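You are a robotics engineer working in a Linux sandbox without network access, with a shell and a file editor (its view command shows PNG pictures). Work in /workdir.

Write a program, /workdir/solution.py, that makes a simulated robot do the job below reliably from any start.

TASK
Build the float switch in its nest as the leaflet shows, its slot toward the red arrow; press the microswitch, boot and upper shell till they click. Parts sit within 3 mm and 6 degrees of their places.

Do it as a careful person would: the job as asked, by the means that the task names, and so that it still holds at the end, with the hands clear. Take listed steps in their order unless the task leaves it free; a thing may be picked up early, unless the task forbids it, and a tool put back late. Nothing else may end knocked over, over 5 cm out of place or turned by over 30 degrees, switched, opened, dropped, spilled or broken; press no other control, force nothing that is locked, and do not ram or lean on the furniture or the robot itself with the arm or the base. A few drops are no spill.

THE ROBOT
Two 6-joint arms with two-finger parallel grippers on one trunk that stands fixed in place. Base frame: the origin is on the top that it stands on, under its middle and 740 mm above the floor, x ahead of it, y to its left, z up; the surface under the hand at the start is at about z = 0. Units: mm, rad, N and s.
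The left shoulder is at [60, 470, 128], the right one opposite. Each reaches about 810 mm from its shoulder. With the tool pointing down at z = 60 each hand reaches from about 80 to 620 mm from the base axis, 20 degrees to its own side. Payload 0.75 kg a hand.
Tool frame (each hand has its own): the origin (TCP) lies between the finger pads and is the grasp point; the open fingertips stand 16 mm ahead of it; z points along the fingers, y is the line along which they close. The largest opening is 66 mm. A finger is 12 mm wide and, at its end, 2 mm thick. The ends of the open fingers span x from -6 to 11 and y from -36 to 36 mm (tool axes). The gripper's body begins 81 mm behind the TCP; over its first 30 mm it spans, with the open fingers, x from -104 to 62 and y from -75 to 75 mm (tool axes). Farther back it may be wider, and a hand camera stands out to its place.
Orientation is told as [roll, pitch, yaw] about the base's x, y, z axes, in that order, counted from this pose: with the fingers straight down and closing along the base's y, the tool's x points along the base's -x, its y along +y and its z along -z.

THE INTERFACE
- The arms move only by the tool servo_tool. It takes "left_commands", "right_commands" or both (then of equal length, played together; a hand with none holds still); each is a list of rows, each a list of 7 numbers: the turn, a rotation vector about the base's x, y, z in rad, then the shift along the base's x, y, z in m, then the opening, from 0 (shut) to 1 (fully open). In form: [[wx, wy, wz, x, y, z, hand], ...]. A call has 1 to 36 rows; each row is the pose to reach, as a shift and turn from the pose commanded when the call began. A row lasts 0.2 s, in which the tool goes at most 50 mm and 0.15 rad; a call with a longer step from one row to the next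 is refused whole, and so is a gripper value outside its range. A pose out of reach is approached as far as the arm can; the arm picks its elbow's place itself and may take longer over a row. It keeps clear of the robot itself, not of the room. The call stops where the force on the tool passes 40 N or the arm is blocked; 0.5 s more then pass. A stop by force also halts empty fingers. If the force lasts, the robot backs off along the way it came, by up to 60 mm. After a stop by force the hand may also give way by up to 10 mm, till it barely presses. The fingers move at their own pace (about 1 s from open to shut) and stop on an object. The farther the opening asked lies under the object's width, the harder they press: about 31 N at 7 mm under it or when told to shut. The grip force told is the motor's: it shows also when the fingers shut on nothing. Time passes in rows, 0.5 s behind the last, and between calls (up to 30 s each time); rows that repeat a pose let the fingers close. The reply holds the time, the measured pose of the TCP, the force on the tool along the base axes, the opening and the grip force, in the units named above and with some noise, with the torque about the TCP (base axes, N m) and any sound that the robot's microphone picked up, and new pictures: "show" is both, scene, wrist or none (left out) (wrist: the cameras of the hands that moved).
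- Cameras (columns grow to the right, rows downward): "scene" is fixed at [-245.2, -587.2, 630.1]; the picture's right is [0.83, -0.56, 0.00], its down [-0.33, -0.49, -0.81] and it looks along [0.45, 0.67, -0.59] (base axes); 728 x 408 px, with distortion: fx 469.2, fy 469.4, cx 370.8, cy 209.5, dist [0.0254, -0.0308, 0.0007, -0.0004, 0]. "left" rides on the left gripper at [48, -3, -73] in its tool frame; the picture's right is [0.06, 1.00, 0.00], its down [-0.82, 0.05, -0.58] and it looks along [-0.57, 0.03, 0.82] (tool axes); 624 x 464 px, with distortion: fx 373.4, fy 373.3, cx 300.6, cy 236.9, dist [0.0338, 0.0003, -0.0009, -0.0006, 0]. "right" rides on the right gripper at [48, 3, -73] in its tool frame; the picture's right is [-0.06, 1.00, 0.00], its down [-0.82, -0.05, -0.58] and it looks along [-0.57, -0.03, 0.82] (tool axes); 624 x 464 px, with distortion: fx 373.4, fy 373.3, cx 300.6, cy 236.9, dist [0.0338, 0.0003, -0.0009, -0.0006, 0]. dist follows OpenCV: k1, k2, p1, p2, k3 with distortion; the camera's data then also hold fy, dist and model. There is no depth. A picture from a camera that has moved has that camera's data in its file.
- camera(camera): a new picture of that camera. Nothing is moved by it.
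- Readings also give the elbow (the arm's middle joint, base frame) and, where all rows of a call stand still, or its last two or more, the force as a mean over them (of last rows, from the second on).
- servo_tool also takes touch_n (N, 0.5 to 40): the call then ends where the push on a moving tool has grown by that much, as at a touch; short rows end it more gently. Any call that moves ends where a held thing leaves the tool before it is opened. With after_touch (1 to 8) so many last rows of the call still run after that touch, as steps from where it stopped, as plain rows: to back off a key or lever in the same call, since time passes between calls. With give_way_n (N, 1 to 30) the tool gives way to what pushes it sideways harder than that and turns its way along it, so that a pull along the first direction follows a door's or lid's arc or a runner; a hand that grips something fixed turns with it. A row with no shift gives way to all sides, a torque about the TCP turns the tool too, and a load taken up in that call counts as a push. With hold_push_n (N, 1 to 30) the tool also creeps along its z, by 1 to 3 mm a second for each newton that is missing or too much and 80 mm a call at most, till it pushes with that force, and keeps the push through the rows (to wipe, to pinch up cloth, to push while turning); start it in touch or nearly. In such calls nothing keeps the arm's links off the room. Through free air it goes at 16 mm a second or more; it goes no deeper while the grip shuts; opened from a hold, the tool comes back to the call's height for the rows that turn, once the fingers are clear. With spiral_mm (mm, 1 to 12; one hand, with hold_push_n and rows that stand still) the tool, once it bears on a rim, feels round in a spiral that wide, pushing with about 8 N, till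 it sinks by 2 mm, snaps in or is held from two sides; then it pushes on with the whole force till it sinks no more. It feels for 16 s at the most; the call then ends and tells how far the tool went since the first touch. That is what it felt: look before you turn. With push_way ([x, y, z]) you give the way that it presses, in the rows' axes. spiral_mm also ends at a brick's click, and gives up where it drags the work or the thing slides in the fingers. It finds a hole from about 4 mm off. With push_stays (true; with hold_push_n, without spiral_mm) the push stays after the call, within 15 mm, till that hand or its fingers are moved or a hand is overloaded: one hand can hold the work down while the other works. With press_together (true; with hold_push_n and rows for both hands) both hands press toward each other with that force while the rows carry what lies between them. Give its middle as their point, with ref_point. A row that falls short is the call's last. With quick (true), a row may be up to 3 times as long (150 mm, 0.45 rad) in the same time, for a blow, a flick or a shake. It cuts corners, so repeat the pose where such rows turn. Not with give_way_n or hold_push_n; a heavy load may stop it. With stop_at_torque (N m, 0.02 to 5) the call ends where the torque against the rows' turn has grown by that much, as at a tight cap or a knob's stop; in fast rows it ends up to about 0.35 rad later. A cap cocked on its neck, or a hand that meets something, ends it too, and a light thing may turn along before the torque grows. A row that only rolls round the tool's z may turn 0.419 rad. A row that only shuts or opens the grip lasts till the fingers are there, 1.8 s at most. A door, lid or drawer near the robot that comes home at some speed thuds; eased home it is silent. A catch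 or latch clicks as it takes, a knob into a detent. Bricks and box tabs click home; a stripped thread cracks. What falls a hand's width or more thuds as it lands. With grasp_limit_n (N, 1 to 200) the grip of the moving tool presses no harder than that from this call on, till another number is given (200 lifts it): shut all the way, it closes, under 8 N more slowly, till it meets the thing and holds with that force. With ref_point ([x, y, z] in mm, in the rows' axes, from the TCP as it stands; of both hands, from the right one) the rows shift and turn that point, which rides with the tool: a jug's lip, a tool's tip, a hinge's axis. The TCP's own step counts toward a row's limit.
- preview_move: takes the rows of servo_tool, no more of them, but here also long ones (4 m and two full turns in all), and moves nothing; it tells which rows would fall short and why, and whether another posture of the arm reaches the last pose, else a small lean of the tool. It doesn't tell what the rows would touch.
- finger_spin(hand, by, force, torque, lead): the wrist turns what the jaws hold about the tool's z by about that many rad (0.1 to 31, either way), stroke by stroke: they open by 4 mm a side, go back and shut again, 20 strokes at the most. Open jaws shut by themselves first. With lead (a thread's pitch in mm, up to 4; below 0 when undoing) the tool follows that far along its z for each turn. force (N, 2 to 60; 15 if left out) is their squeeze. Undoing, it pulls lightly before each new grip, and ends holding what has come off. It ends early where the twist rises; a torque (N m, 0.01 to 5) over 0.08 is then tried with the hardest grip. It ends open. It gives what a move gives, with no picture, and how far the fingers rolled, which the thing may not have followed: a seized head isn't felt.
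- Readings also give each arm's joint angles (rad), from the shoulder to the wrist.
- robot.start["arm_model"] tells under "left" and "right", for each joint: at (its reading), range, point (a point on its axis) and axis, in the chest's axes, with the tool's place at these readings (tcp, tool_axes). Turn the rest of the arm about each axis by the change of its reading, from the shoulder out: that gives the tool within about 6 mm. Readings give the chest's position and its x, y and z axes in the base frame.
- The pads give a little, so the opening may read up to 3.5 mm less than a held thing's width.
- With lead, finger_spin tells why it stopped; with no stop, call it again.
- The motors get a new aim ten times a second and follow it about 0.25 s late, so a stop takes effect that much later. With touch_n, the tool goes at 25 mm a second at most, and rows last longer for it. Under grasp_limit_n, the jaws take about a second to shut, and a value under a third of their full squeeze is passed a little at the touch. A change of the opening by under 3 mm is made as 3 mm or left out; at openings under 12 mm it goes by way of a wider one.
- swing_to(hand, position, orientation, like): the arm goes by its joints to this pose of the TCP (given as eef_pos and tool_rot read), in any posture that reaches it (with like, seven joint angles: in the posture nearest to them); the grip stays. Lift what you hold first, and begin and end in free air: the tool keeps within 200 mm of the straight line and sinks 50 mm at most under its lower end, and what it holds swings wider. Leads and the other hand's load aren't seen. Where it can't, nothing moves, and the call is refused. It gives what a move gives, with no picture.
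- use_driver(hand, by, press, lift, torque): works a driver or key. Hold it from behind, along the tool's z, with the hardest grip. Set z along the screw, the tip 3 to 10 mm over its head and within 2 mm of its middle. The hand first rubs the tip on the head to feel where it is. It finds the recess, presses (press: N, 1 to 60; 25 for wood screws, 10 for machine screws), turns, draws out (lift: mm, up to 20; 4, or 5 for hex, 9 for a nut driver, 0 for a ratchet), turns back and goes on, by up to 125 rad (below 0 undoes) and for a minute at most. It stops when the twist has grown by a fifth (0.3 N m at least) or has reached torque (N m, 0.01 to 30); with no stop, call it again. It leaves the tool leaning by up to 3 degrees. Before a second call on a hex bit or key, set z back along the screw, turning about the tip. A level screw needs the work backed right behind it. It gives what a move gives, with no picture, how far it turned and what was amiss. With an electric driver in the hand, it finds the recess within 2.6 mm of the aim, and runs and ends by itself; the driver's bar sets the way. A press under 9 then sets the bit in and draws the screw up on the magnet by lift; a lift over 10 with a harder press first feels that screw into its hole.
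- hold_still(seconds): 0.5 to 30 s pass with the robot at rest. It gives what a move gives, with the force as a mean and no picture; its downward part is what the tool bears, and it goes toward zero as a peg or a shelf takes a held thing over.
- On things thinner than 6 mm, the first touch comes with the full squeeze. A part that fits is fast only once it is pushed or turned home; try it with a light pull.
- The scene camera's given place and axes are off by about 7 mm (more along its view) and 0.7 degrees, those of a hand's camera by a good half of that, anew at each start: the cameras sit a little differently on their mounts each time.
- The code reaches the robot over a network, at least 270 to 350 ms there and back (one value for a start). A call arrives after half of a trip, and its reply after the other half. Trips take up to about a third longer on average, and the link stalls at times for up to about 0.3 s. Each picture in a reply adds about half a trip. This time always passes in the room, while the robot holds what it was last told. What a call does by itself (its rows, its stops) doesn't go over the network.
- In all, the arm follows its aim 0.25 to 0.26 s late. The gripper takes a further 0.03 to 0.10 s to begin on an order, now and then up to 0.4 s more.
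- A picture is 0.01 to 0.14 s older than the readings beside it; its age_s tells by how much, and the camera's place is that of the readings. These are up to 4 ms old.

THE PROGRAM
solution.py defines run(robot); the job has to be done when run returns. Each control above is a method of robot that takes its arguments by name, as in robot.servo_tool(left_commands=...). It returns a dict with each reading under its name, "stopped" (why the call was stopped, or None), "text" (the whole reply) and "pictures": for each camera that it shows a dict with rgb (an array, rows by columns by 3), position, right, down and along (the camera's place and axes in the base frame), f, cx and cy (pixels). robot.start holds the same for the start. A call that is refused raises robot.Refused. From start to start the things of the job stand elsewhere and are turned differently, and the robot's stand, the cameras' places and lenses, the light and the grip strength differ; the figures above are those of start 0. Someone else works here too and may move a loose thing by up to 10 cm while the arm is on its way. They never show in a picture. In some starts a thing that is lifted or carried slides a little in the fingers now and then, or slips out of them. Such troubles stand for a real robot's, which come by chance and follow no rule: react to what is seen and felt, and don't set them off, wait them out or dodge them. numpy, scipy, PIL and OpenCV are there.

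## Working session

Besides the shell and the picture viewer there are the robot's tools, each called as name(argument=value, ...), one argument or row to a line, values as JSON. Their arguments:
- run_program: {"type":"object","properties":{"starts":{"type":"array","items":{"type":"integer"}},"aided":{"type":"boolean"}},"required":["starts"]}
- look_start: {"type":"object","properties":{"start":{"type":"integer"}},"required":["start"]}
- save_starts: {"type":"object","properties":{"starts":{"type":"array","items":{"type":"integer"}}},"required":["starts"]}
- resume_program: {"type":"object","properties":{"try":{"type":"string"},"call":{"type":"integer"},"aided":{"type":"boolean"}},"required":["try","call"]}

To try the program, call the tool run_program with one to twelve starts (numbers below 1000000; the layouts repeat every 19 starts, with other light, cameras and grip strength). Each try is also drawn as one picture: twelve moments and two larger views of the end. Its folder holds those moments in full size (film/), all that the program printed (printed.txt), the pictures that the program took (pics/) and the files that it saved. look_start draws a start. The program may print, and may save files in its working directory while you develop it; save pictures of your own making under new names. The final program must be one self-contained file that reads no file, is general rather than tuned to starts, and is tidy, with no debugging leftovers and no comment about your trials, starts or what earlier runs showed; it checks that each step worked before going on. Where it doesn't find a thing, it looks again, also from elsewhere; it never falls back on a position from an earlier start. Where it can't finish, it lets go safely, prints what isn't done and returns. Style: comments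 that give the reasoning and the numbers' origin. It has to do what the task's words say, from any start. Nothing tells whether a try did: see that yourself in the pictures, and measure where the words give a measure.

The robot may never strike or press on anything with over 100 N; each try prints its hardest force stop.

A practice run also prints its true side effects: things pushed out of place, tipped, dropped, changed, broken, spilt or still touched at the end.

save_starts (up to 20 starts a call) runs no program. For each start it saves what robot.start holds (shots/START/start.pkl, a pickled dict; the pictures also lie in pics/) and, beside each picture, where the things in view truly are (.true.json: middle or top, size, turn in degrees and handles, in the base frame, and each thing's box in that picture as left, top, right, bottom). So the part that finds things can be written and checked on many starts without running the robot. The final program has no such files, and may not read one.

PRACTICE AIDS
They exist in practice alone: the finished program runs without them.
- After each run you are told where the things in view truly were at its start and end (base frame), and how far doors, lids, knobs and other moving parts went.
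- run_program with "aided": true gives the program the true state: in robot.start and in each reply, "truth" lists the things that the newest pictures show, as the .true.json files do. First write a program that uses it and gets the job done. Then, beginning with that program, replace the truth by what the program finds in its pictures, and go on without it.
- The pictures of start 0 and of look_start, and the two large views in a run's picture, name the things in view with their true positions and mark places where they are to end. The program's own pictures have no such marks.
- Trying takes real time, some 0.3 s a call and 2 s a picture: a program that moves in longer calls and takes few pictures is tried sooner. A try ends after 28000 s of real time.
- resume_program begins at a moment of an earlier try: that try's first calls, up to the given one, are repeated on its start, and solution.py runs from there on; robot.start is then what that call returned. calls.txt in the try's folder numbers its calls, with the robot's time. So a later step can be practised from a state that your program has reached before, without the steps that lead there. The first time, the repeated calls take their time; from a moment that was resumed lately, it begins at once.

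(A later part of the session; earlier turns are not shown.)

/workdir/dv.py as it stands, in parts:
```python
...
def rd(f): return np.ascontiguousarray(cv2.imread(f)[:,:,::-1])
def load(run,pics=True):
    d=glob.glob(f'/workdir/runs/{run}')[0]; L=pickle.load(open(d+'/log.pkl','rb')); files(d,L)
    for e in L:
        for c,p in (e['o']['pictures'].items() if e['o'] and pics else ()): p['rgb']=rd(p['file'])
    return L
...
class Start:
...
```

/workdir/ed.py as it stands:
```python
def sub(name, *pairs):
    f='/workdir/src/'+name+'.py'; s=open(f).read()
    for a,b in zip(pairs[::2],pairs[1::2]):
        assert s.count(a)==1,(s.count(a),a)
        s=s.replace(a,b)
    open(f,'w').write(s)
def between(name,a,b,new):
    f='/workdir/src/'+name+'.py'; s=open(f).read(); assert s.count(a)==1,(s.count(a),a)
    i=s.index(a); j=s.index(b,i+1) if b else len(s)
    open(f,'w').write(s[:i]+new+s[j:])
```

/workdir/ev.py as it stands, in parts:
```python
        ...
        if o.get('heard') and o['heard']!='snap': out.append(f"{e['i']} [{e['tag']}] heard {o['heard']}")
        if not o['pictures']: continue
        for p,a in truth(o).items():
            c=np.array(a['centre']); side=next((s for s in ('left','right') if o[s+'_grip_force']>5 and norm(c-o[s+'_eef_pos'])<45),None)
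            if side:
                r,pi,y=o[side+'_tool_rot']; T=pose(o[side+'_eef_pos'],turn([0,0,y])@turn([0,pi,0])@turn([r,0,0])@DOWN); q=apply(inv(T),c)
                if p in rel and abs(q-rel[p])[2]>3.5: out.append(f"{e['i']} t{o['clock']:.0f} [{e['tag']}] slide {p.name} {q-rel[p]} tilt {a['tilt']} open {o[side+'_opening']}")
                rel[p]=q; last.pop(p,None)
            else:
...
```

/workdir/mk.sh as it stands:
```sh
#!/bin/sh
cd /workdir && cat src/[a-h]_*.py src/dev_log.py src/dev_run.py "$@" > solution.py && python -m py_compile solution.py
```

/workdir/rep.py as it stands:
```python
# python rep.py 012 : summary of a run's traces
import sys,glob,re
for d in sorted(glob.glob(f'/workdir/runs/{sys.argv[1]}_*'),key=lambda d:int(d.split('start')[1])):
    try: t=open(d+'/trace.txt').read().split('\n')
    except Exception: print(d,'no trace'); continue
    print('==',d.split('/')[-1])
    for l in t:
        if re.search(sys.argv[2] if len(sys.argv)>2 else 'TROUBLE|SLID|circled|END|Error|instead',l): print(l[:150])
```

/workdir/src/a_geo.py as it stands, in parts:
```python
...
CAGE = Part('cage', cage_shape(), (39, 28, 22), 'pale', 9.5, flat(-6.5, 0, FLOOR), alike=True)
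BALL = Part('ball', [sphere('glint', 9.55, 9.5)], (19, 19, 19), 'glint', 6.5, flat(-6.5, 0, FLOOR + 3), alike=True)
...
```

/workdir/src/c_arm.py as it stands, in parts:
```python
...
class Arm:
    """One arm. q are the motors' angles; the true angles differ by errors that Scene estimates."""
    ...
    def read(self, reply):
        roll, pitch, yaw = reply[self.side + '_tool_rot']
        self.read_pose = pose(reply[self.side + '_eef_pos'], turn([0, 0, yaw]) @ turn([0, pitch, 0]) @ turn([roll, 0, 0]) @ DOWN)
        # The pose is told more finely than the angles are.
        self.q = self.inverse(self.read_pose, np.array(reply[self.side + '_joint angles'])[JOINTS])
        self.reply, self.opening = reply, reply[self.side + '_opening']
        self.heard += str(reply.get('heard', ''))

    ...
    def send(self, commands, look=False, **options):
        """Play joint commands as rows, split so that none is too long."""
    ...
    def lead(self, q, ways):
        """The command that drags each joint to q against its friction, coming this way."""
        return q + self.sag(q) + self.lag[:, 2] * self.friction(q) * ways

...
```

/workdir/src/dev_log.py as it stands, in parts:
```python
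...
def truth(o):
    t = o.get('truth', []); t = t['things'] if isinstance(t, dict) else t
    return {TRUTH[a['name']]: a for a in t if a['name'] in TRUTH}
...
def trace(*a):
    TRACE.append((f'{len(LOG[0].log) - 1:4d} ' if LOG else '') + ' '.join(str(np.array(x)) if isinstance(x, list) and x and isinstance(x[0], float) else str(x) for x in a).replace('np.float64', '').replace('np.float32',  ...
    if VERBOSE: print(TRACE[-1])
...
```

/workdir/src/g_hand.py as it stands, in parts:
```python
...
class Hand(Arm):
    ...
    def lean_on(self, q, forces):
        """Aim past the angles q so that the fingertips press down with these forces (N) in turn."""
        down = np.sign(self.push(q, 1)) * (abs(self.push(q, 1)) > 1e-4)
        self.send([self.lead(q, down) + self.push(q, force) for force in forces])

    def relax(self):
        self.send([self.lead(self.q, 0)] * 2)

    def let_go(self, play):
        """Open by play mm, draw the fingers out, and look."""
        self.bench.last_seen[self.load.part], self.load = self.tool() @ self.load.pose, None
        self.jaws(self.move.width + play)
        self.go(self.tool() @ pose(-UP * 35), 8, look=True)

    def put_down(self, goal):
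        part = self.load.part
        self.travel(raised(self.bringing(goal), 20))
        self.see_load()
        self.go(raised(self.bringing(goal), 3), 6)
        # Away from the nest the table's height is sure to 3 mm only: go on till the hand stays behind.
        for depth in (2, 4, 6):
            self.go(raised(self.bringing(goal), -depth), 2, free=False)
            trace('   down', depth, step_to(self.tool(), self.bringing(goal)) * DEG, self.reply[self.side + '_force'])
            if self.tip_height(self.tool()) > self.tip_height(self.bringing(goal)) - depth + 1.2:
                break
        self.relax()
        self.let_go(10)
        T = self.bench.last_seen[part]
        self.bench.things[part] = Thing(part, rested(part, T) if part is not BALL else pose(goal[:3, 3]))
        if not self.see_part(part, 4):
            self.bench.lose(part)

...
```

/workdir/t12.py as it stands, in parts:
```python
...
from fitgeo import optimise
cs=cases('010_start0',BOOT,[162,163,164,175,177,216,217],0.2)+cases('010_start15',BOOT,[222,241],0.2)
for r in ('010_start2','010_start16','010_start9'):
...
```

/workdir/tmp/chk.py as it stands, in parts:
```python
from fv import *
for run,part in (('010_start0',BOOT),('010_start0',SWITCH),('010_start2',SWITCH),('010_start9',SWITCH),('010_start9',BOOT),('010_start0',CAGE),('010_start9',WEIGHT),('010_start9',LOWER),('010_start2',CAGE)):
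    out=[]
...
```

```bash
cd /workdir && python - <<'E'
from ed import *
s=open('ev.py').read().replace("norm(c-o[s+'_eef_pos'])<45)","norm(c-o[s+'_eef_pos'])<45 and p.name in e['tag'])").replace("abs(q-rel[p])[2]>3.5","abs(q-rel[p])[2]>3.5 and e['tag']==tag.get(p)").replace("rel[p]=q;","rel[p]=q; tag[p]=e['tag'];").replace("rel={};","rel={}; tag={};")
open('ev.py','w').write(s)
from dv import *
for r in ('011_start0','011_start2','011_start9','010_start0','010_start2','010_start9','010_start15'):
    L=load(r,False); out=[]; last=None
    for e in L:
        t=truth(e['o']) if e['o'] and e['o']['pictures'] else {}
        if BALL in t and CAGE in t:
            d=np.array(t[BALL]['centre'])-t[CAGE]['centre']
            k=(d[1],t[BALL]['tilt'])
            if norm(d)<10 and k!=last: out.append(f"{e['o']['clock']:.0f}{e['tag'][:7]}:{d[1]:.0f}/{t[BALL]['tilt']}"); last=k
    print(r,' '.join(out))
E
cat start0/pics/000_scene.json | head -c 1500; ls shots/0 shots/0/pics; head -c 2500 shots/0/pics/*scene.true.json
```

```text
011_start0 344in ball:0/4 480in micr:0/3 568in boot:-1/5 613in uppe:-1/4
011_start2 372in ball:0/6 505in micr:-5/28 538in boot:-5/26 552in boot:-5/28 601in uppe:-5/27
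011_start9 367in ball:0/2 532in boot:-1/2 536in boot:0/2 538in boot:-1/2 551in boot:0/3 608in uppe:-1/2
010_start0 353in ball:1/4 357in ball:1/1 502in micr:2/10
010_start2 369in ball:1/0
010_start9 378in ball:0/8
010_start15 599in ball:0/2 754in micr:0/4
{"position": [-245.2, -587.2, 630.1], "right": [0.8285, -0.56, 0.0], "down": [-0.3318, -0.4908, -0.8056], "along": [0.4512, 0.6674, -0.5925], "f": 469.2, "cx": 370.8, "cy": 209.5, "fy": 469.4, "dist": [0.0254, -0.0308, 0.0007, -0.0004, 0], "model": "radial", "age_s": 0.028}shots/0:
pics
start.pkl

shots/0/pics:
000_left.json
000_left.png
000_left.true.json
000_right.json
000_right.png
000_right.true.json
000_scene.json
000_scene.png
000_scene.true.json
{"time_s": 0.0, "things": [{"name": "lower float shell", "centre": [295.0, 298.0, 8.0], "size": [110.0, 58.0, 15.0], "yaw": 148.0, "tilt": 0, "foot_top_z": [0.0, 15.0], "box": [336, 155, 380, 172]}, {"name": "ballast weight", "centre": [144.0, 75.0, 12.0], "size": [18.0, 36.0, 24.0], "yaw": -133.0, "tilt": 0, "foot_top_z": [0.0, 24.0], "box": [345, 220, 363, 235]}, {"name": "ball cage", "centre": [314.0, 195.0, 11.0], "size": [39.0, 28.0, 22.0], "yaw": 143.0, "tilt": 0, "foot_top_z": [0.0, 22.0], "box": [379, 171, 396, 185]}, {"name": "steel ball", "centre": [375.0, 87.0, 10.0], "size": [19.0, 19.0, 19.0], "yaw": 2.0, "tilt": 0, "foot_top_z": [0.0, 19.0], "box": [431, 186, 439, 195]}, {"name": "microswitch", "centre": [116.0, -96.0, 6.0], "size": [12.0, 28.0, 20.0], "yaw": -163.0, "tilt": 90, "foot_top_z": [0.0, 12.0], "box": [382, 275, 400, 292]}, {"name": "cable boot", "centre": [152.0, -3.0, 11.0], "size": [36.0, 20.0, 22.0], "yaw": -58.0, "tilt": 0, "foot_top_z": [0.0, 22.0], "box": [368, 238, 391, 253]}, {"name": "upper float shell", "centre": [128.0, -251.0, 16.0], "size":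 [110.0, 58.0, 31.0], "yaw": -153.0, "tilt": 0, "foot_top_z": [0.0, 31.0], "box": [424, 300, 481, 371]}, {"name": "float switch leaflet", "centre": [545.0, 31.0, 133.0], "size": [420.0, 193.0, 265.0], "yaw": -92.0, "tilt": 0, "foot_top_z": [0.0, 265.0], "box": [420, 56, 631, 234]}]}
```

```bash
cd /workdir && python - <<'E'
from dv import *
L=load('011_start2',False)
a=Arm(Start(L),'right')
for e in L[147:152]:
    o=e['o']; a.read(o); print(e['i'],o['right_eef_pos'],(a.q*1000),o['right_force'],np.array(e['kw']['right_commands'])[:,:6].round(4).tolist()[-1], len(e['kw']['right_commands']))
im=rd('start0/pics/000_scene.png'); cv2.imwrite('tmp/a.png',cv2.resize(im[40:380,280:680],None,fx=3,fy=3,interpolation=cv2.INTER_CUBIC)[:,:,::-1])
E
```

```text
147 [292.7, -5.9, 45.9] [1093.8  686.9 1143.3   32.7 1349.1 -460.4] [6.2, 12.7, 1.0] [-0.0008, 0.0006, -0.0007, 0.0001, -0.0003, 0.0005] 4
148 [292.8, -5.5, 39.8] [1093.3  695.6 1148.6   34.6 1336.  -461.8] [0.3, 0.0, 1.1] [-0.0002, 0.0002, 0.0002, -0.0001, 0.0004, -0.0079] 9
149 [293.0, -6.1, 38.6] [1092.7  696.6 1151.    33.7 1334.4 -462.1] [-5.6, -11.2, 7.6] [-0.0375, 0.0195, -0.0, -0.0024, -0.0046, -0.02] 3
150 [293.6, -4.6, 42.0] [1092.4  696.4 1139.6   35.4 1342.5 -463.6] [-0.3, -0.2, 1.1] [0.0356, -0.0178, -0.0018, 0.0024, 0.0044, 0.0201] 2
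151 [293.7, -4.4, 41.7] [1091.6  697.7 1138.3   37.5 1342.6 -468. ] [0.9, 3.0, 1.3] [0.0, 0.0, 0.0, 0.0, 0.0, 0.0] 2
```

View /workdir/tmp/a.png

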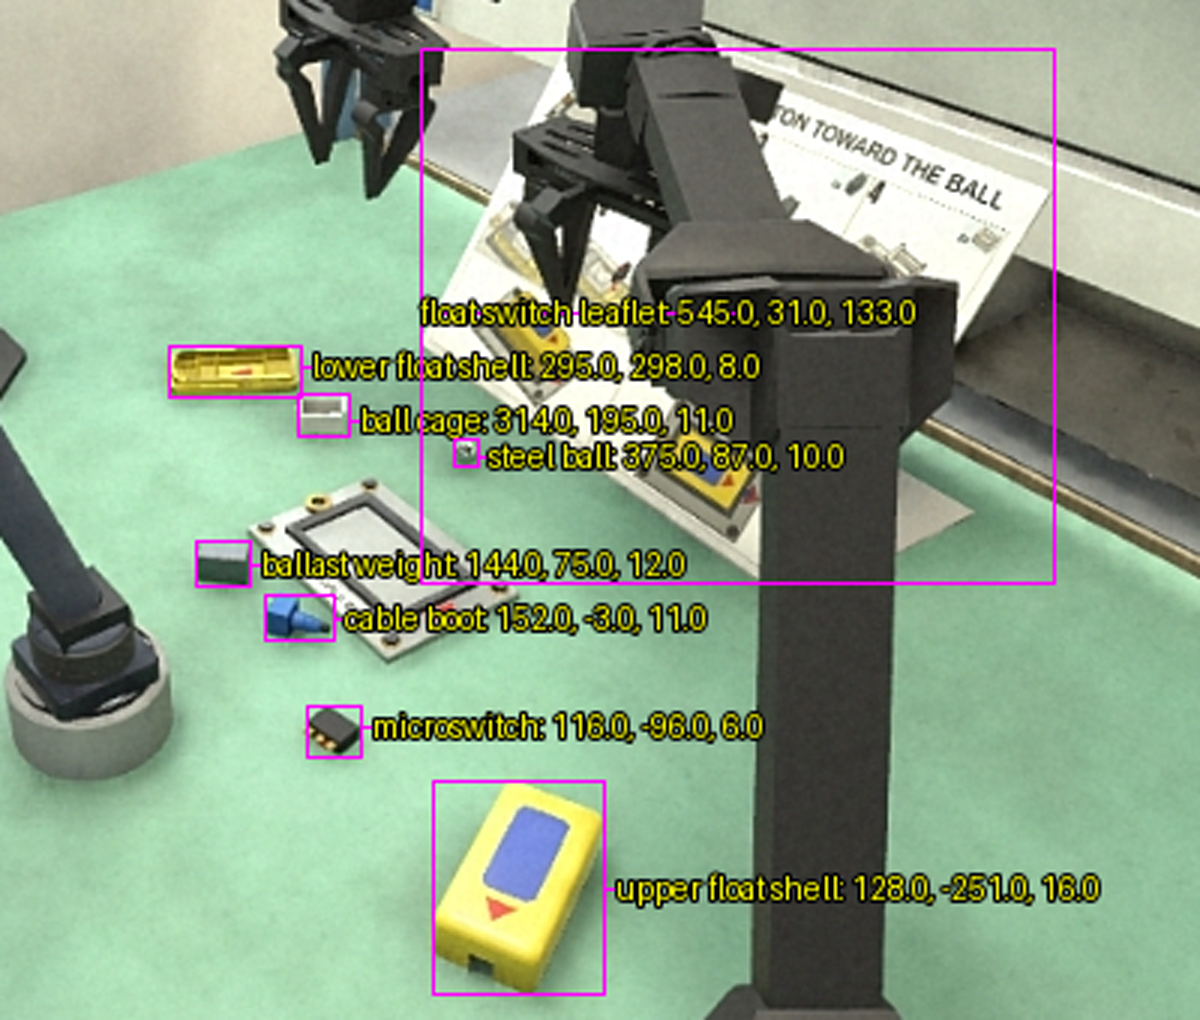

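```bash
cd /workdir && python - <<'E'
from ed import *
sub('g_hand',"""        self.relax()
        trace('   relaxed'""","""        # Let off at once, the arm would spring up and jolt the work.
        self.lean_on(q, np.linspace(force, -1, force // 5 + 3)[1:])
        trace('   relaxed'""",
"""    def relax(self):
        self.send([self.lead(self.q, 0)] * 2)

""","",
"        self.relax()\n        self.let_go(10)","        self.send([(self.command + self.lead(self.q, 0)) / 2, self.lead(self.q, 0)])\n        self.let_go(10)")
E
./mk.sh
```

```text
(no output)
```

run_program(
  starts=[1,3,4,5,6,7,8,10,12,13,14,15],
  aided=true,
)

```text
start 1: the program ran to its end; ended at 694 s after 214 calls; force stops 0; side effects: none; picture: runs/012_start1/film.png
truly, at the start (base frame, mm): lower float shell middle [175.0, 84.0, 8.0], turned 126.0 degrees; ballast weight middle [378.0, -30.0, 12.0], turned -66.0 degrees; ball cage middle [406.0, -93.0, 11.0], turned -73.0 degrees; steel ball middle [271.0, 194.0, 10.0], turned -48.0 degrees; microswitch middle [331.0, -82.0, 6.0], turned -173.0 degrees; cable boot middle [385.0, -174.0, 11.0], turned -142.0 degrees; upper float shell middle [187.0, -126.0, 16.0], turned 168.0 degrees; float switch leaflet middle [551.0, 114.0, 133.0], turned -87.0 degrees
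truly, at the end (base frame, mm): lower float shell middle [290.0, 19.0, 16.0], turned -90.0 degrees; ballast weight middle [289.0, 58.0, 24.0], turned -90.0 degrees; ball cage middle [290.0, 26.0, 23.0], turned -90.0 degrees; steel ball middle [290.0, 24.0, 25.0], turned -140.0 degrees; microswitch middle [290.0, -3.0, 22.0], turned -90.0 degrees; cable boot middle [290.0, -31.0, 23.0], turned -90.0 degrees; upper float shell middle [290.0, 19.0, 33.0], turned -90.0 degrees; float switch leaflet middle [551.0, 114.0, 133.0], turned -87.0 degrees
Trying again: the right arm stopped short: stopped in row 9 (right hand): the held thing left the tool; the commanded pose is now the measured one.
Trying again: the jaws have not got the cage.
The float switch is built.
 214 END cpu 131 clock 693.4 pics 141

start 3: the program ran to its end; ended at 671 s after 208 calls; force stops 0; side effects: none; picture: runs/012_start3/film.png
truly, at the start (base frame, mm): lower float shell middle [186.0, 217.0, 8.0], turned -5.0 degrees; ballast weight middle [343.0, 218.0, 12.0], turned 102.0 degrees; ball cage middle [292.0, -98.0, 11.0], turned -76.0 degrees; steel ball middle [390.0, 95.0, 10.0], turned 155.0 degrees; microswitch middle [201.0, -254.0, 6.0], turned -25.0 degrees; cable boot middle [161.0, 110.0, 11.0], turned -155.0 degrees; upper float shell middle [129.0, -140.0, 16.0], turned 23.0 degrees; float switch leaflet middle [555.0, 128.0, 133.0], turned -91.0 degrees
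truly, at the end (base frame, mm): lower float shell middle [290.0, 70.0, 16.0], turned -90.0 degrees; ball cage middle [290.0, 76.0, 23.0], turned -90.0 degrees; steel ball middle [290.0, 76.0, 25.0], turned -116.0 degrees; microswitch middle [290.0, 47.0, 22.0], turned -90.0 degrees; cable boot middle [290.0, 20.0, 23.0], turned -90.0 degrees; upper float shell middle [290.0, 70.0, 33.0], turned -90.0 degrees; float switch leaflet middle [555.0, 128.0, 133.0], turned -91.0 degrees
The float switch is built.
 208 END cpu 102 clock 670.6 pics 128

start 4: the program ran to its end; ended at 762 s after 237 calls; force stops 0; side effects: none; picture: runs/012_start4/film.png
truly, at the start (base frame, mm): lower float shell middle [123.0, 303.0, 8.0], turned 132.0 degrees; ballast weight middle [159.0, 69.0, 12.0], turned -96.0 degrees; ball cage middle [101.0, 14.0, 11.0], turned -25.0 degrees; steel ball middle [112.0, 119.0, 10.0], turned -90.0 degrees; microswitch middle [297.0, 172.0, 6.0], turned -12.0 degrees; cable boot middle [305.0, -72.0, 11.0], turned 11.0 degrees; upper float shell middle [136.0, -179.0, 16.0], turned -126.0 degrees; float switch leaflet middle [463.0, 142.0, 133.0], turned -94.0 degrees
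truly, at the end (base frame, mm): lower float shell middle [240.0, 70.0, 16.0], turned -90.0 degrees; ball cage middle [240.0, 77.0, 23.0], turned -90.0 degrees; steel ball middle [240.0, 75.0, 25.0], turned 179.0 degrees; microswitch middle [240.0, 47.0, 22.0], turned -90.0 degrees; cable boot middle [240.0, 20.0, 23.0], turned -90.0 degrees; upper float shell middle [240.0, 70.0, 33.0], turned -90.0 degrees; float switch leaflet middle [463.0, 142.0, 133.0], turned -94.0 degrees
Trying again: the lower shell lies elsewhere than was thought.
Trying again: the right arm stopped short: stopped in row 9 (right hand): the held thing left the tool; the commanded pose is now the measured one.
The float switch is built.
 237 END cpu 96 clock 761.5 pics 141

start 5: the program ran to its end; ended at 676 s after 199 calls; force stops 0; side effects: none; picture: runs/012_start5/film.png
truly, at the start (base frame, mm): lower float shell middle [295.0, 279.0, 8.0], turned -170.0 degrees; ballast weight middle [374.0, 136.0, 12.0], turned -28.0 degrees; ball cage middle [214.0, 91.0, 11.0], turned -31.0 degrees; steel ball middle [386.0, 7.0, 10.0], turned -131.0 degrees; microswitch middle [338.0, -135.0, 6.0], turned 36.0 degrees; cable boot middle [159.0, -56.0, 11.0], turned -161.0 degrees; upper float shell middle [310.0, -263.0, 16.0], turned -174.0 degrees; float switch leaflet middle [588.0, -107.0, 133.0], turned -78.0 degrees
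truly, at the end (base frame, mm): lower float shell middle [290.0, -30.0, 16.0], turned -90.0 degrees; ballast weight middle [291.0, 8.0, 24.0], turned -90.0 degrees; ball cage middle [290.0, -23.0, 23.0], turned -90.0 degrees; steel ball middle [291.0, -22.0, 25.0], turned -40.0 degrees; microswitch middle [290.0, -52.0, 22.0], turned -90.0 degrees; cable boot middle [291.0, -80.0, 23.0], turned -90.0 degrees; upper float shell middle [290.0, -30.0, 33.0], turned -90.0 degrees
Trying again: the left arm stopped short: stopped in row 6 (left hand): the held thing left the tool; the commanded pose is now the measured one.
Trying again: the boot lies elsewhere than was thought.
The float switch is built.
 199 END cpu 125 clock 676.3 pics 124

start 6: the program ran to its end; ended at 988 s after 272 calls; force stops 0; side effects: none; picture: runs/012_start6/film.png
truly, at the start (base frame, mm): lower float shell middle [348.0, 206.0, 8.0], turned -123.0 degrees; ballast weight middle [305.0, 331.0, 12.0], turned -49.0 degrees; ball cage middle [363.0, 34.0, 11.0], turned -113.0 degrees; steel ball middle [64.0, 123.0, 10.0], turned 35.0 degrees; microswitch middle [101.0, -39.0, 6.0], turned -109.0 degrees; cable boot middle [384.0, -25.0, 11.0], turned -14.0 degrees; upper float shell middle [265.0, -179.0, 16.0], turned -170.0 degrees; float switch leaflet middle [535.0, 4.0, 133.0], turned -87.0 degrees
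truly, at the end (base frame, mm): lower float shell middle [240.0, 71.0, 16.0], turned -90.0 degrees; ball cage middle [240.0, 77.0, 23.0], turned -90.0 degrees; steel ball middle [239.0, 73.0, 25.0], turned -52.0 degrees; microswitch middle [240.0, 48.0, 22.0], turned -90.0 degrees; upper float shell middle [240.0, 71.0, 33.0], turned -90.0 degrees
Trying again: the microswitch lies elsewhere than was thought.
Trying again: the cage is not to be seen where it was.
Trying again: the cage is not to be seen where it was.
Trying again: the cage is not to be seen where it was.
Trying again: the cage is not to be seen where it was.
Trying again: the cage lies elsewhere than was thought.
The float switch is built.
 272 END cpu 243 clock 988.2 pics 167

start 7: the program ran to its end; ended at 719 s after 224 calls; force stops 0; side effects: none; picture: runs/012_start7/film.png
truly, at the start (base frame, mm): lower float shell middle [290.0, 196.0, 8.0], turned -32.0 degrees; ballast weight middle [133.0, 75.0, 12.0], turned 165.0 degrees; ball cage middle [398.0, -122.0, 11.0], turned 40.0 degrees; steel ball middle [172.0, 18.0, 10.0], turned 2.0 degrees; microswitch middle [309.0, -178.0, 6.0], turned 96.0 degrees; cable boot middle [341.0, -285.0, 11.0], turned -140.0 degrees; upper float shell middle [120.0, -162.0, 16.0], turned 43.0 degrees; float switch leaflet middle [572.0, -145.0, 133.0], turned -85.0 degrees
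truly, at the end (base frame, mm): lower float shell middle [290.0, -80.0, 16.0], turned -90.0 degrees; ballast weight middle [290.0, -41.0, 24.0], turned -90.0 degrees; ball cage middle [290.0, -73.0, 23.0], turned -90.0 degrees; steel ball middle [290.0, -75.0, 25.0], turned 94.0 degrees; microswitch middle [290.0, -102.0, 22.0], turned -90.0 degrees; cable boot middle [290.0, -130.0, 23.0], turned -90.0 degrees; upper float shell middle [290.0, -80.0, 33.0], turned -90.0 degrees; float switch leaflet middle [572.0, -145.0, 133.0], turned -85.0 degrees
Trying again: the cage lies elsewhere than was thought.
The float switch is built.
 224 END cpu 106 clock 718.9 pics 141

start 8: the program ran to its end; ended at 856 s after 195 calls; force stops 0; side effects: none; picture: runs/012_start8/film.png
truly, at the start (base frame, mm): lower float shell middle [42.0, 141.0, 8.0], turned 5.0 degrees; ballast weight middle [294.0, 206.0, 12.0], turned -115.0 degrees; ball cage middle [186.0, 86.0, 11.0], turned 4.0 degrees; steel ball middle [84.0, 14.0, 10.0], turned 72.0 degrees; microswitch middle [310.0, 66.0, 6.0], turned -160.0 degrees; cable boot middle [270.0, -236.0, 11.0], turned -159.0 degrees; upper float shell middle [120.0, -204.0, 16.0], turned 109.0 degrees; float switch leaflet middle [486.0, 42.0, 133.0], turned -78.0 degrees
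truly, at the end (base frame, mm): lower float shell middle [190.0, -31.0, 16.0], turned -90.0 degrees; ballast weight middle [189.0, 8.0, 24.0], turned -90.0 degrees; ball cage middle [190.0, -25.0, 23.0], turned 90.0 degrees; steel ball middle [84.0, 14.0, 10.0], turned 72.0 degrees; microswitch middle [310.0, 66.0, 6.0], turned -160.0 degrees; cable boot middle [270.0, -236.0, 11.0], turned -159.0 degrees; upper float shell middle [120.0, -204.0, 16.0], turned 109.0 degrees; float switch leaflet middle [486.0, 42.0, 133.0], turned -78.0 degrees
Trying again: the lower shell is not to be seen where it was.
Trying again: the ball is not to be seen where it was.
Trying again: the ball is not to be seen where it was.
Trying again: the cage is not to be seen where it was.
Trying again: the cage is not to be seen where it was.
Trying again: the cage is not to be seen where it was.
Trying again: the cage is not to be seen where it was.
Trying again: the cage lies elsewhere than was thought.
Trying again: the cage is not to be seen where it was.
Not done, as the cage would not go in. Still to go in: weight, cage, ball, microswitch, boot, upper shell.
 195 END cpu 235 clock 856.2 pics 117

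start 10: the program ran to its end; ended at 589 s after 182 calls; force stops 0; side effects: none; picture: runs/012_start10/film.png
truly, at the start (base frame, mm): lower float shell middle [207.0, 284.0, 8.0], turned -179.0 degrees; ballast weight middle [267.0, 185.0, 12.0], turned -66.0 degrees; ball cage middle [346.0, 153.0, 11.0], turned 79.0 degrees; steel ball middle [388.0, 37.0, 10.0], turned 15.0 degrees; microswitch middle [287.0, -148.0, 6.0], turned 18.0 degrees; cable boot middle [250.0, -235.0, 11.0], turned 112.0 degrees; upper float shell middle [360.0, -155.0, 16.0], turned -84.0 degrees; float switch leaflet middle [532.0, -81.0, 133.0], turned -93.0 degrees
truly, at the end (base frame, mm): lower float shell middle [290.0, 20.0, 16.0], turned -90.0 degrees; ballast weight middle [289.0, 58.0, 24.0], turned -90.0 degrees; ball cage middle [290.0, 26.0, 23.0], turned -90.0 degrees; steel ball middle [290.0, 27.0, 25.0], turned 106.0 degrees; microswitch middle [290.0, -3.0, 22.0], turned -90.0 degrees; cable boot middle [290.0, -30.0, 23.0], turned -90.0 degrees; upper float shell middle [290.0, 20.0, 33.0], turned -90.0 degrees; float switch leaflet middle [532.0, -81.0, 133.0], turned -93.0 degrees
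Trying again: the lower shell lies elsewhere than was thought.
The float switch is built.
 182 END cpu 124 clock 588.4 pics 113

start 12: the program ran to its end; ended at 640 s after 205 calls; force stops 0; side effects: none; picture: runs/012_start12/film.png
truly, at the start (base frame, mm): lower float shell middle [282.0, 369.0, 8.0], turned -102.0 degrees; ballast weight middle [367.0, 237.0, 12.0], turned 157.0 degrees; ball cage middle [384.0, -17.0, 11.0], turned -72.0 degrees; steel ball middle [400.0, 305.0, 10.0], turned 92.0 degrees; microswitch middle [214.0, 31.0, 6.0], turned -135.0 degrees; cable boot middle [189.0, -27.0, 11.0], turned -143.0 degrees; upper float shell middle [195.0, -125.0, 16.0], turned -69.0 degrees; float switch leaflet middle [585.0, 138.0, 133.0], turned -96.0 degrees
truly, at the end (base frame, mm): lower float shell middle [290.0, 71.0, 16.0], turned -90.0 degrees; ball cage middle [290.0, 77.0, 23.0], turned 90.0 degrees; steel ball middle [289.0, 77.0, 25.0], turned 0.0 degrees; microswitch middle [290.0, 48.0, 22.0], turned -90.0 degrees; cable boot middle [290.0, 21.0, 23.0], turned -90.0 degrees; upper float shell middle [290.0, 71.0, 33.0], turned -90.0 degrees; float switch leaflet middle [585.0, 138.0, 133.0], turned -96.0 degrees
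Trying again: the upper shell lies elsewhere than was thought.
The float switch is built.
 205 END cpu 115 clock 639.9 pics 127

start 13: the program ran to its end; ended at 731 s after 229 calls; force stops 0; side effects: none; picture: runs/012_start13/film.png
truly, at the start (base frame, mm): lower float shell middle [248.0, 84.0, 8.0], turned -90.0 degrees; ballast weight middle [314.0, 61.0, 12.0], turned 101.0 degrees; ball cage middle [87.0, 54.0, 11.0], turned 55.0 degrees; steel ball middle [253.0, 102.0, 14.0], turned 179.0 degrees; microswitch middle [211.0, -194.0, 6.0], turned -108.0 degrees; cable boot middle [266.0, -245.0, 11.0], turned 17.0 degrees; upper float shell middle [115.0, -125.0, 16.0], turned 31.0 degrees; float switch leaflet middle [509.0, -82.0, 133.0], turned -72.0 degrees
truly, at the end (base frame, mm): lower float shell middle [291.0, -79.0, 16.0], turned -90.0 degrees; ball cage middle [291.0, -72.0, 23.0], turned 90.0 degrees; cable boot middle [291.0, -129.0, 23.0], turned -90.0 degrees; upper float shell middle [291.0, -79.0, 33.0], turned -90.0 degrees; float switch leaflet middle [509.0, -82.0, 133.0], turned -72.0 degrees
Trying again: the cage is not to be seen where it was.
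The float switch is built.
 229 END cpu 112 clock 730.9 pics 132

start 14: the program ran to its end; ended at 568 s after 178 calls; force stops 0; side effects: none; picture: runs/012_start14/film.png
truly, at the start (base frame, mm): lower float shell middle [264.0, 173.0, 8.0], turned 109.0 degrees; ballast weight middle [388.0, 3.0, 12.0], turned -12.0 degrees; ball cage middle [400.0, -200.0, 11.0], turned 49.0 degrees; steel ball middle [310.0, -255.0, 10.0], turned 37.0 degrees; microswitch middle [227.0, -383.0, 6.0], turned 54.0 degrees; cable boot middle [385.0, -369.0, 11.0], turned -137.0 degrees; upper float shell middle [96.0, -124.0, 16.0], turned 23.0 degrees; float switch leaflet middle [574.0, -166.0, 133.0], turned -95.0 degrees
truly, at the end (base frame, mm): lower float shell middle [290.0, -80.0, 16.0], turned -90.0 degrees; ballast weight middle [289.0, -41.0, 24.0], turned 90.0 degrees; ball cage middle [290.0, -74.0, 23.0], turned 90.0 degrees; steel ball middle [290.0, -75.0, 25.0], turned 127.0 degrees; cable boot middle [290.0, -130.0, 23.0], turned -90.0 degrees; upper float shell middle [290.0, -80.0, 33.0], turned -90.0 degrees; float switch leaflet middle [574.0, -166.0, 133.0], turned -95.0 degrees
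Trying again: the lower shell lies elsewhere than was thought.
The float switch is built.
 178 END cpu 96 clock 568.0 pics 115

start 15: the program ran to its end; ended at 636 s after 196 calls; force stops 0; side effects: none; picture: runs/012_start15/film.png
truly, at the start (base frame, mm): lower float shell middle [182.0, 200.0, 8.0], turned 89.0 degrees; ballast weight middle [324.0, 132.0, 12.0], turned -50.0 degrees; ball cage middle [169.0, 82.0, 11.0], turned -36.0 degrees; steel ball middle [291.0, 56.0, 18.0], turned 118.0 degrees; microswitch middle [408.0, 92.0, 6.0], turned 127.0 degrees; cable boot middle [212.0, -176.0, 11.0], turned -89.0 degrees; upper float shell middle [323.0, -158.0, 16.0], turned -114.0 degrees; float switch leaflet middle [572.0, 74.0, 133.0], turned -89.0 degrees
truly, at the end (base frame, mm): lower float shell middle [289.0, 20.0, 16.0], turned -90.0 degrees; ballast weight middle [289.0, 59.0, 24.0], turned -90.0 degrees; ball cage middle [289.0, 26.0, 23.0], turned 90.0 degrees; steel ball middle [288.0, 27.0, 25.0], turned -153.0 degrees; microswitch middle [289.0, -3.0, 22.0], turned -90.0 degrees; cable boot middle [289.0, -30.0, 23.0], turned -90.0 degrees; upper float shell middle [289.0, 20.0, 33.0], turned -90.0 degrees
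Trying again: the weight lies elsewhere than was thought.
The float switch is built.
 196 END cpu 117 clock 636.2 pics 122
```

```bash
cd /workdir; cp solution.py tmp/solution_012.py; python ev.py 012; python rep.py 012 'TROUBLE|SLID|circled|Error' | cut -c1-110
```

```text
== 012_start1
66 t254 [in weight] STOP stopped in row 9 (right hand): the held thing left the tool; the comma
== 012_start3

== 012_start4
37 t161 [pick lower shell] moved lower shell [123. 303.   8.] -> [ 61. 259.   8.] tilt 0
216 t703 [put upper shell] STOP stopped in row 9 (right hand): the held thing left the tool; the comma
== 012_start5
81 t286 [in cage] STOP stopped in row 6 (left hand): the held thing left the tool; the comman
155 t539 [pick boot] moved boot [159. -56.  11.] -> [ 145. -108.   11.] tilt 0
== 012_start6
112 t390 [pick microswitch] moved microswitch [101. -39.   6.] -> [145.  31.   6.] tilt 90
140 t610 [pick cage] moved ball [240.  76.  25.] -> [240.  75.  55.] tilt 17
141 t615 [put cage] moved ball [240.  75.  55.] -> [362.  86.  34.] tilt 20
146 t626 [put cage] moved ball [362.  86.  34.] -> [364.  85.  13.] tilt 22
167 t677 [pick cage] moved ball [364.  85.  13.] -> [364.  85.  43.] tilt 24
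168 t682 [in cage] moved ball [364.  85.  43.] -> [239.  74.  57.] tilt 30
169 t685 [in cage] moved ball [239.  74.  57.] -> [239.  75.  38.] tilt 30
175 t698 [in cage] moved ball [239.  70.  34.] -> [239.  73.  25.] tilt 35
== 012_start7
97 t344 [pick cage] moved cage [ 398. -122.   11.] -> [ 428. -182.   11.] tilt 0
== 012_start8
40 t168 [pick lower shell] moved lower shell [ 42. 141.   8.] -> [ 29. 219.   8.] tilt 0
== 012_start10
40 t170 [pick lower shell] moved lower shell [207. 284.   8.] -> [129. 300.   8.] tilt 0
== 012_start12
172 t552 [pick upper shell] moved upper shell [ 195. -125.   16.] -> [ 143. -113.   16.] tilt 0
== 012_start13
83 t305 [pick cage] moved cage [87. 54. 11.] -> [162.  66.  11.] tilt 0
== 012_start14
39 t166 [pick lower shell] moved lower shell [264. 173.   8.] -> [197. 181.   8.] tilt 0
== 012_start15
68 t256 [pick weight] moved weight [324. 132.  12.] -> [387. 159.  12.] tilt 0
== 012_start1
  46     load 0.25 0.67 0.77 [ 1.5 -0.1 -0.2  0.3 -0.4  5.6] SLID
  66 TROUBLE the right arm stopped short: stopped in row 9 (right hand): the held thing left the tool; the com
  82     load 0.62 0.74 0.68 [ 0.2  1.8  0.   0.8 -0.1 -0.6] SLID
  93 TROUBLE the jaws have not got the cage
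 107     load 0.46 0.76 0.8 [-0.   0.3  0.1 -0.8 -0.  -1. ] SLID
 196     load 0.7 0.92 0.76 [-1.4  0.1 -0.  -0.3  0.3  0.5] SLID
== 012_start3
  76     load 0.72 0.81 0.77 [-0.1 -1.2  0.  -0.1 -0.   0.4] SLID
  93     load 0.71 0.8 0.7 [-0.1  1.2  0.   0.6  0.   0.4] SLID
 117     load 0.44 0.68 0.78 [-0.1 -0.3 -0.  -0.5 -0.   2.6] SLID
 160     load 0.18 0.77 0.58 [ 0.1  4.9  0.1  1.9 -0.   4.3] SLID
 192     load 0.19 0.87 0.93 [-0.1  4.2  0.1  1.3 -0.   2.2] SLID
== 012_start4
  37 TROUBLE the lower shell lies elsewhere than was thought
  58     load 0.22 0.67 0.8 [ 0.7 -0.2 -0.1  0.3 -0.2  7.1] SLID
  72     load 0.52 0.8 0.75 [ 0.3  0.2 -0.3  1.2 -0.2  0.2] SLID
 113     load 0.67 0.78 0.76 [ 0.  -0.6 -0.4 -0.4 -0.   0.9] SLID
 216 TROUBLE the right arm stopped short: stopped in row 9 (right hand): the held thing left the tool; the com
== 012_start5
  78     load 0.73 0.82 0.78 [ 0.  -1.2 -0.  -0.8  0.1  0.1] SLID
  79     load 0.54 0.85 0.79 [ 0.   0.3  0.   0.1 -0.   1.7] SLID
  81 TROUBLE the left arm stopped short: stopped in row 6 (left hand): the held thing left the tool; the comma
  93     load 0.68 0.76 0.82 [ 0.   0.7  0.1 -0.5 -0.   0.6] SLID
 148     load 0.64 0.74 0.64 [ 0.1 -0.1 -0.  -0.8 -0.   1.9] SLID
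 155 TROUBLE the boot lies elsewhere than was thought
 168     load 0.62 0.71 0.6 [-0.1  1.8  0.3  2.  -0.  -1.5] SLID
 173    circled [ 0.2 -0.1  0.1  0.4  1.7  3.7] [-5.1 -4.9  0.1] 
 175    circled [ 0.1  0.1 -0.1  0.6  2.2  3.5] [-6.9 -9.4  1. ] 
== 012_start6
  77     load 0.65 0.75 0.79 [ 0.1  0.  -0.   0.7 -0.  -0. ] SLID
  78     load 0.71 0.84 0.78 [ 0.  -1.3 -0.1 -0.8  0.   0.6] SLID
 112 TROUBLE the microswitch lies elsewhere than was thought
 117 TROUBLE the cage is not to be seen where it was
 120 TROUBLE the cage is not to be seen where it was
 124 TROUBLE the cage is not to be seen where it was
 128 TROUBLE the cage is not to be seen where it was
 132 TROUBLE the cage lies elsewhere than was thought
 153     load 0.5 0.73 0.79 [-0.4 -7.7 -0.5 -7.3  0.3  5.5] SLID
 169     load 0.68 0.83 0.78 [ 0.1 -1.1 -0.1 -0.1 -0.   0.6] SLID
 182     load 0.6 0.73 0.7 [-0.3 -1.  -0.  -0.6  0.3  0.9] SLID
== 012_start7
  59     load 0.32 0.66 0.98 [ 0.1  4.   0.1  0.1 -0.   2.1] SLID
  97 TROUBLE the cage lies elsewhere than was thought
 105     load 0.45 0.74 0.84 [-0.1 -1.3  0.  -0.7 -0.   2.5] SLID
 148     load 0.77 0.85 0.72 [-0.1 -1.3 -0.1 -0.1  0.   1.4] SLID
== 012_start8
  40 TROUBLE the lower shell is not to be seen where it was
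 139 TROUBLE the ball is not to be seen where it was
 159 TROUBLE the ball is not to be seen where it was
 164 TROUBLE the cage is not to be seen where it was
 171 TROUBLE the cage is not to be seen where it was
 177 TROUBLE the cage is not to be seen where it was
 182 TROUBLE the cage is not to be seen where it was
 187 TROUBLE the cage lies elsewhere than was thought
 191 TROUBLE the cage is not to be seen where it was
== 012_start10
  40 TROUBLE the lower shell lies elsewhere than was thought
  83     load 0.7 0.78 0.73 [ 0.1  1.1 -0.2  0.8 -0.  -1. ] SLID
== 012_start12
  63     load 0.72 0.8 0.67 [-0.   1.6  0.1  1.2  0.   1.2] SLID
  93     load 0.73 0.84 0.68 [ 0.1  1.3 -0.2  0.5 -0.1 -0.7] SLID
 172 TROUBLE the upper shell lies elsewhere than was thought
== 012_start13
  83 TROUBLE the cage is not to be seen where it was
 172    circled [-0.1  0.2 -0.   0.5  0.4  1.4] [-4.  -4.2 -1.3] 
 191    circled [-0.   0.1  0.1  0.7  1.   1.8] [-2.4 -3.2 -2.8] 
== 012_start14
  39 TROUBLE the lower shell lies elsewhere than was thought
  67     load 0.71 0.8 0.69 [ 0.1 -0.6 -0.1  0.4 -0.  -2.1] SLID
== 012_start15
  68 TROUBLE the weight lies elsewhere than was thought
  94     load 0.71 0.8 0.79 [ 0.1 -1.1 -0.2 -0.7 -0.  -0. ] SLID
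 151    circled [-0.2 -0.1 -0.1  0.7 -0.5  0.9] [ 1.1 -0.5 -2.3] 
```

```bash
cd /workdir && sed -n '/ 112 MOVE\| 111 MOVE\| 110 MOVE/,/ 134 /p' runs/012_start6/trace.txt | cut -c1-130 | head -48; echo; grep -n "" runs/012_start8/trace.txt | sed -n '/MOVE ball/,/ 166 /p' | cut -c1-130 | head -50
```

```text
204: 138 MOVE ball right [300.  -30.   -0.1] tilt 30 cost 13.3 at [90.  11.1  0. ]
205: 139     busy 0.008
206: 139     ball 0 [-90.  -11.1   0. ]
207: 139 TROUBLE the ball is not to be seen where it was
208: 141     busy 0.009
209: 141     ball 0.9 [-0.8  0.3  0.1]
210: 141     locate weight 0.69 0.93 [ 1.2  3.8  0.2 -4.2  0.8  6. ]
211: 141     instead (0.59, 0.74, array([  -5.8,    7.1, -179.4,   -3.8,    2.1,    5.2]))
212: 141     locate cage 0.7 0.81 [-0.6 -0.1 -0.3 -0.6 -0.1  0.5]
213: 141 MOVE weight right into nest tilt 6 cost 2.2 at [191.2   8.1  17.3]
214: 143     locate weight 0.76 0.86 [-4.6 -4.8 -0.5  4.3 -2.1 -6. ]
215: 143    off [ -4.6  -4.9  -0.2   1.1   5.9 -56.1]
216: 144     locate weight 0.64 0.88 [-0.1  2.1  0.8 -0.3 -0.8  1.7]
217: 144    off [  0.    1.4   0.5   0.4  -0.9 -20.1]
218: 145     locate weight 0.65 0.87 [ 1.4 -1.5 -0.8  0.4  0.8 -0.4]
219: 145    off [ 0.6 -0.7 -0.5 -0.1 -0.3 -5.8]
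220: 146    grip [-0.3  0.  -0.1 -0.9 -1.3  0.5]
221: 147    closed 35.2 36.0 32.7
222: 148     load 0.78 0.78 0.7 [-0.1  0.2  0.1 -0.2  0.1 -0.4] 
223: 149     load 0.81 0.81 0.7 [-0.   0.2  0.1 -0.2  0.1 -0.4] 
224: 149     sight nest 0.97 0.14 [-0.1  0.  -0.  -0.2 -1.5 -0.1]
225: 149     sight lower shell 0.77 0.25 [ 0.1 -0.2  0.2  0.5 -0.2 -0.1]
226: 149    hover 32 [-0.4 -0.1  0.1 -1.  -0.9 31.4]
227: 150     load 0.69 0.69 0.7 [-0.   0.3  0.1 -0.2  0.1 -0.5] 
228: 150     sight nest 0.96 0.18 [-0.1  0.   0.  -0.   0.1 -0. ]
229: 150     sight lower shell 0.81 0.23 [ 0.2  0.1  0.2  0.4 -0.3 -0.2]
230: 150    hover 13 [-0.1  0.   0.1 -0.5  1.4 12.3]
231: 151     load 0.72 0.72 0.61 [-0.   0.2  0.1 -0.3  0.1 -0.5] 
232: 151     sight nest 0.95 0.19 [-0.1  0.1  0.1 -0.1  0.1 -0.2]
233: 151     sight lower shell 0.81 0.22 [ 0.1  0.   0.3  0.2 -0.2 -0.4]
234: 151    hover 13 [-0.   0.  -0.2  0.6 -0.1 10.5]
235: 152     load 0.67 0.67 0.59 [-0.   0.2  0.1 -0.3  0.1 -0.5] 
236: 152     sight nest 0.95 0.2 [-0.1  0.  -0.   0.   0.  -0.2]
237: 152     sight lower shell 0.81 0.21 [ 0.1 -0.   0.1  0.2 -0.3 -0.4]
238: 152    hover 8 [-0.1 -0.1 -0.   0.8 -0.7  7.1]
239: 153     load 0.7 0.7 0.61 [-0.   0.2  0.1 -0.4  0.1 -0.4] 
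240: 153     sight nest 0.95 0.19 [-0.1 -0.  -0.  -0.   0.3 -0. ]
241: 153     sight lower shell 0.83 0.22 [ 0.1 -0.   0.1  0.1  0.2 -0.2]
242: 153    hover 8 [ 0.2  0.1 -0.1  0.   0.4  8.4]
243: 154    down [ 0.1 -0.  -0.  -0.8 -0.2  0.3] [-1.7 -4.4 -2.4] 
244: 155    press 4 [-0.  -0.  -0.  -0.7 -0.6 -0. ] [-0.7 -3.3 11.8] 
245: 156    relaxed [-0.  -0.  -0.  -0.8 -0.5 -0. ] [1.  7.8 8.9] 
246: 158     sight nest 0.94 0.28 [-0.1  0.   0.  -0.1  0.1 -0.2]
247: 158     sight lower shell 0.76 0.27 [ 0.2 -0.   0.1 -0.4  0.  -0.4]
248: 158     locate weight 0.7 0.89 [-1.2  3.7  1.4 -1.8 -1.9  2.5]
249: 158 MOVE ball right [300.  -30.   -0.1] tilt 30 cost 13.9 at [89.2 11.4  0. ]
250: 159     busy 0.012
251: 159     ball 0 [-89.2 -11.4   0. ]
252: 159 TROUBLE the ball is not to be seen where it was
253: 161     busy 0.008
```

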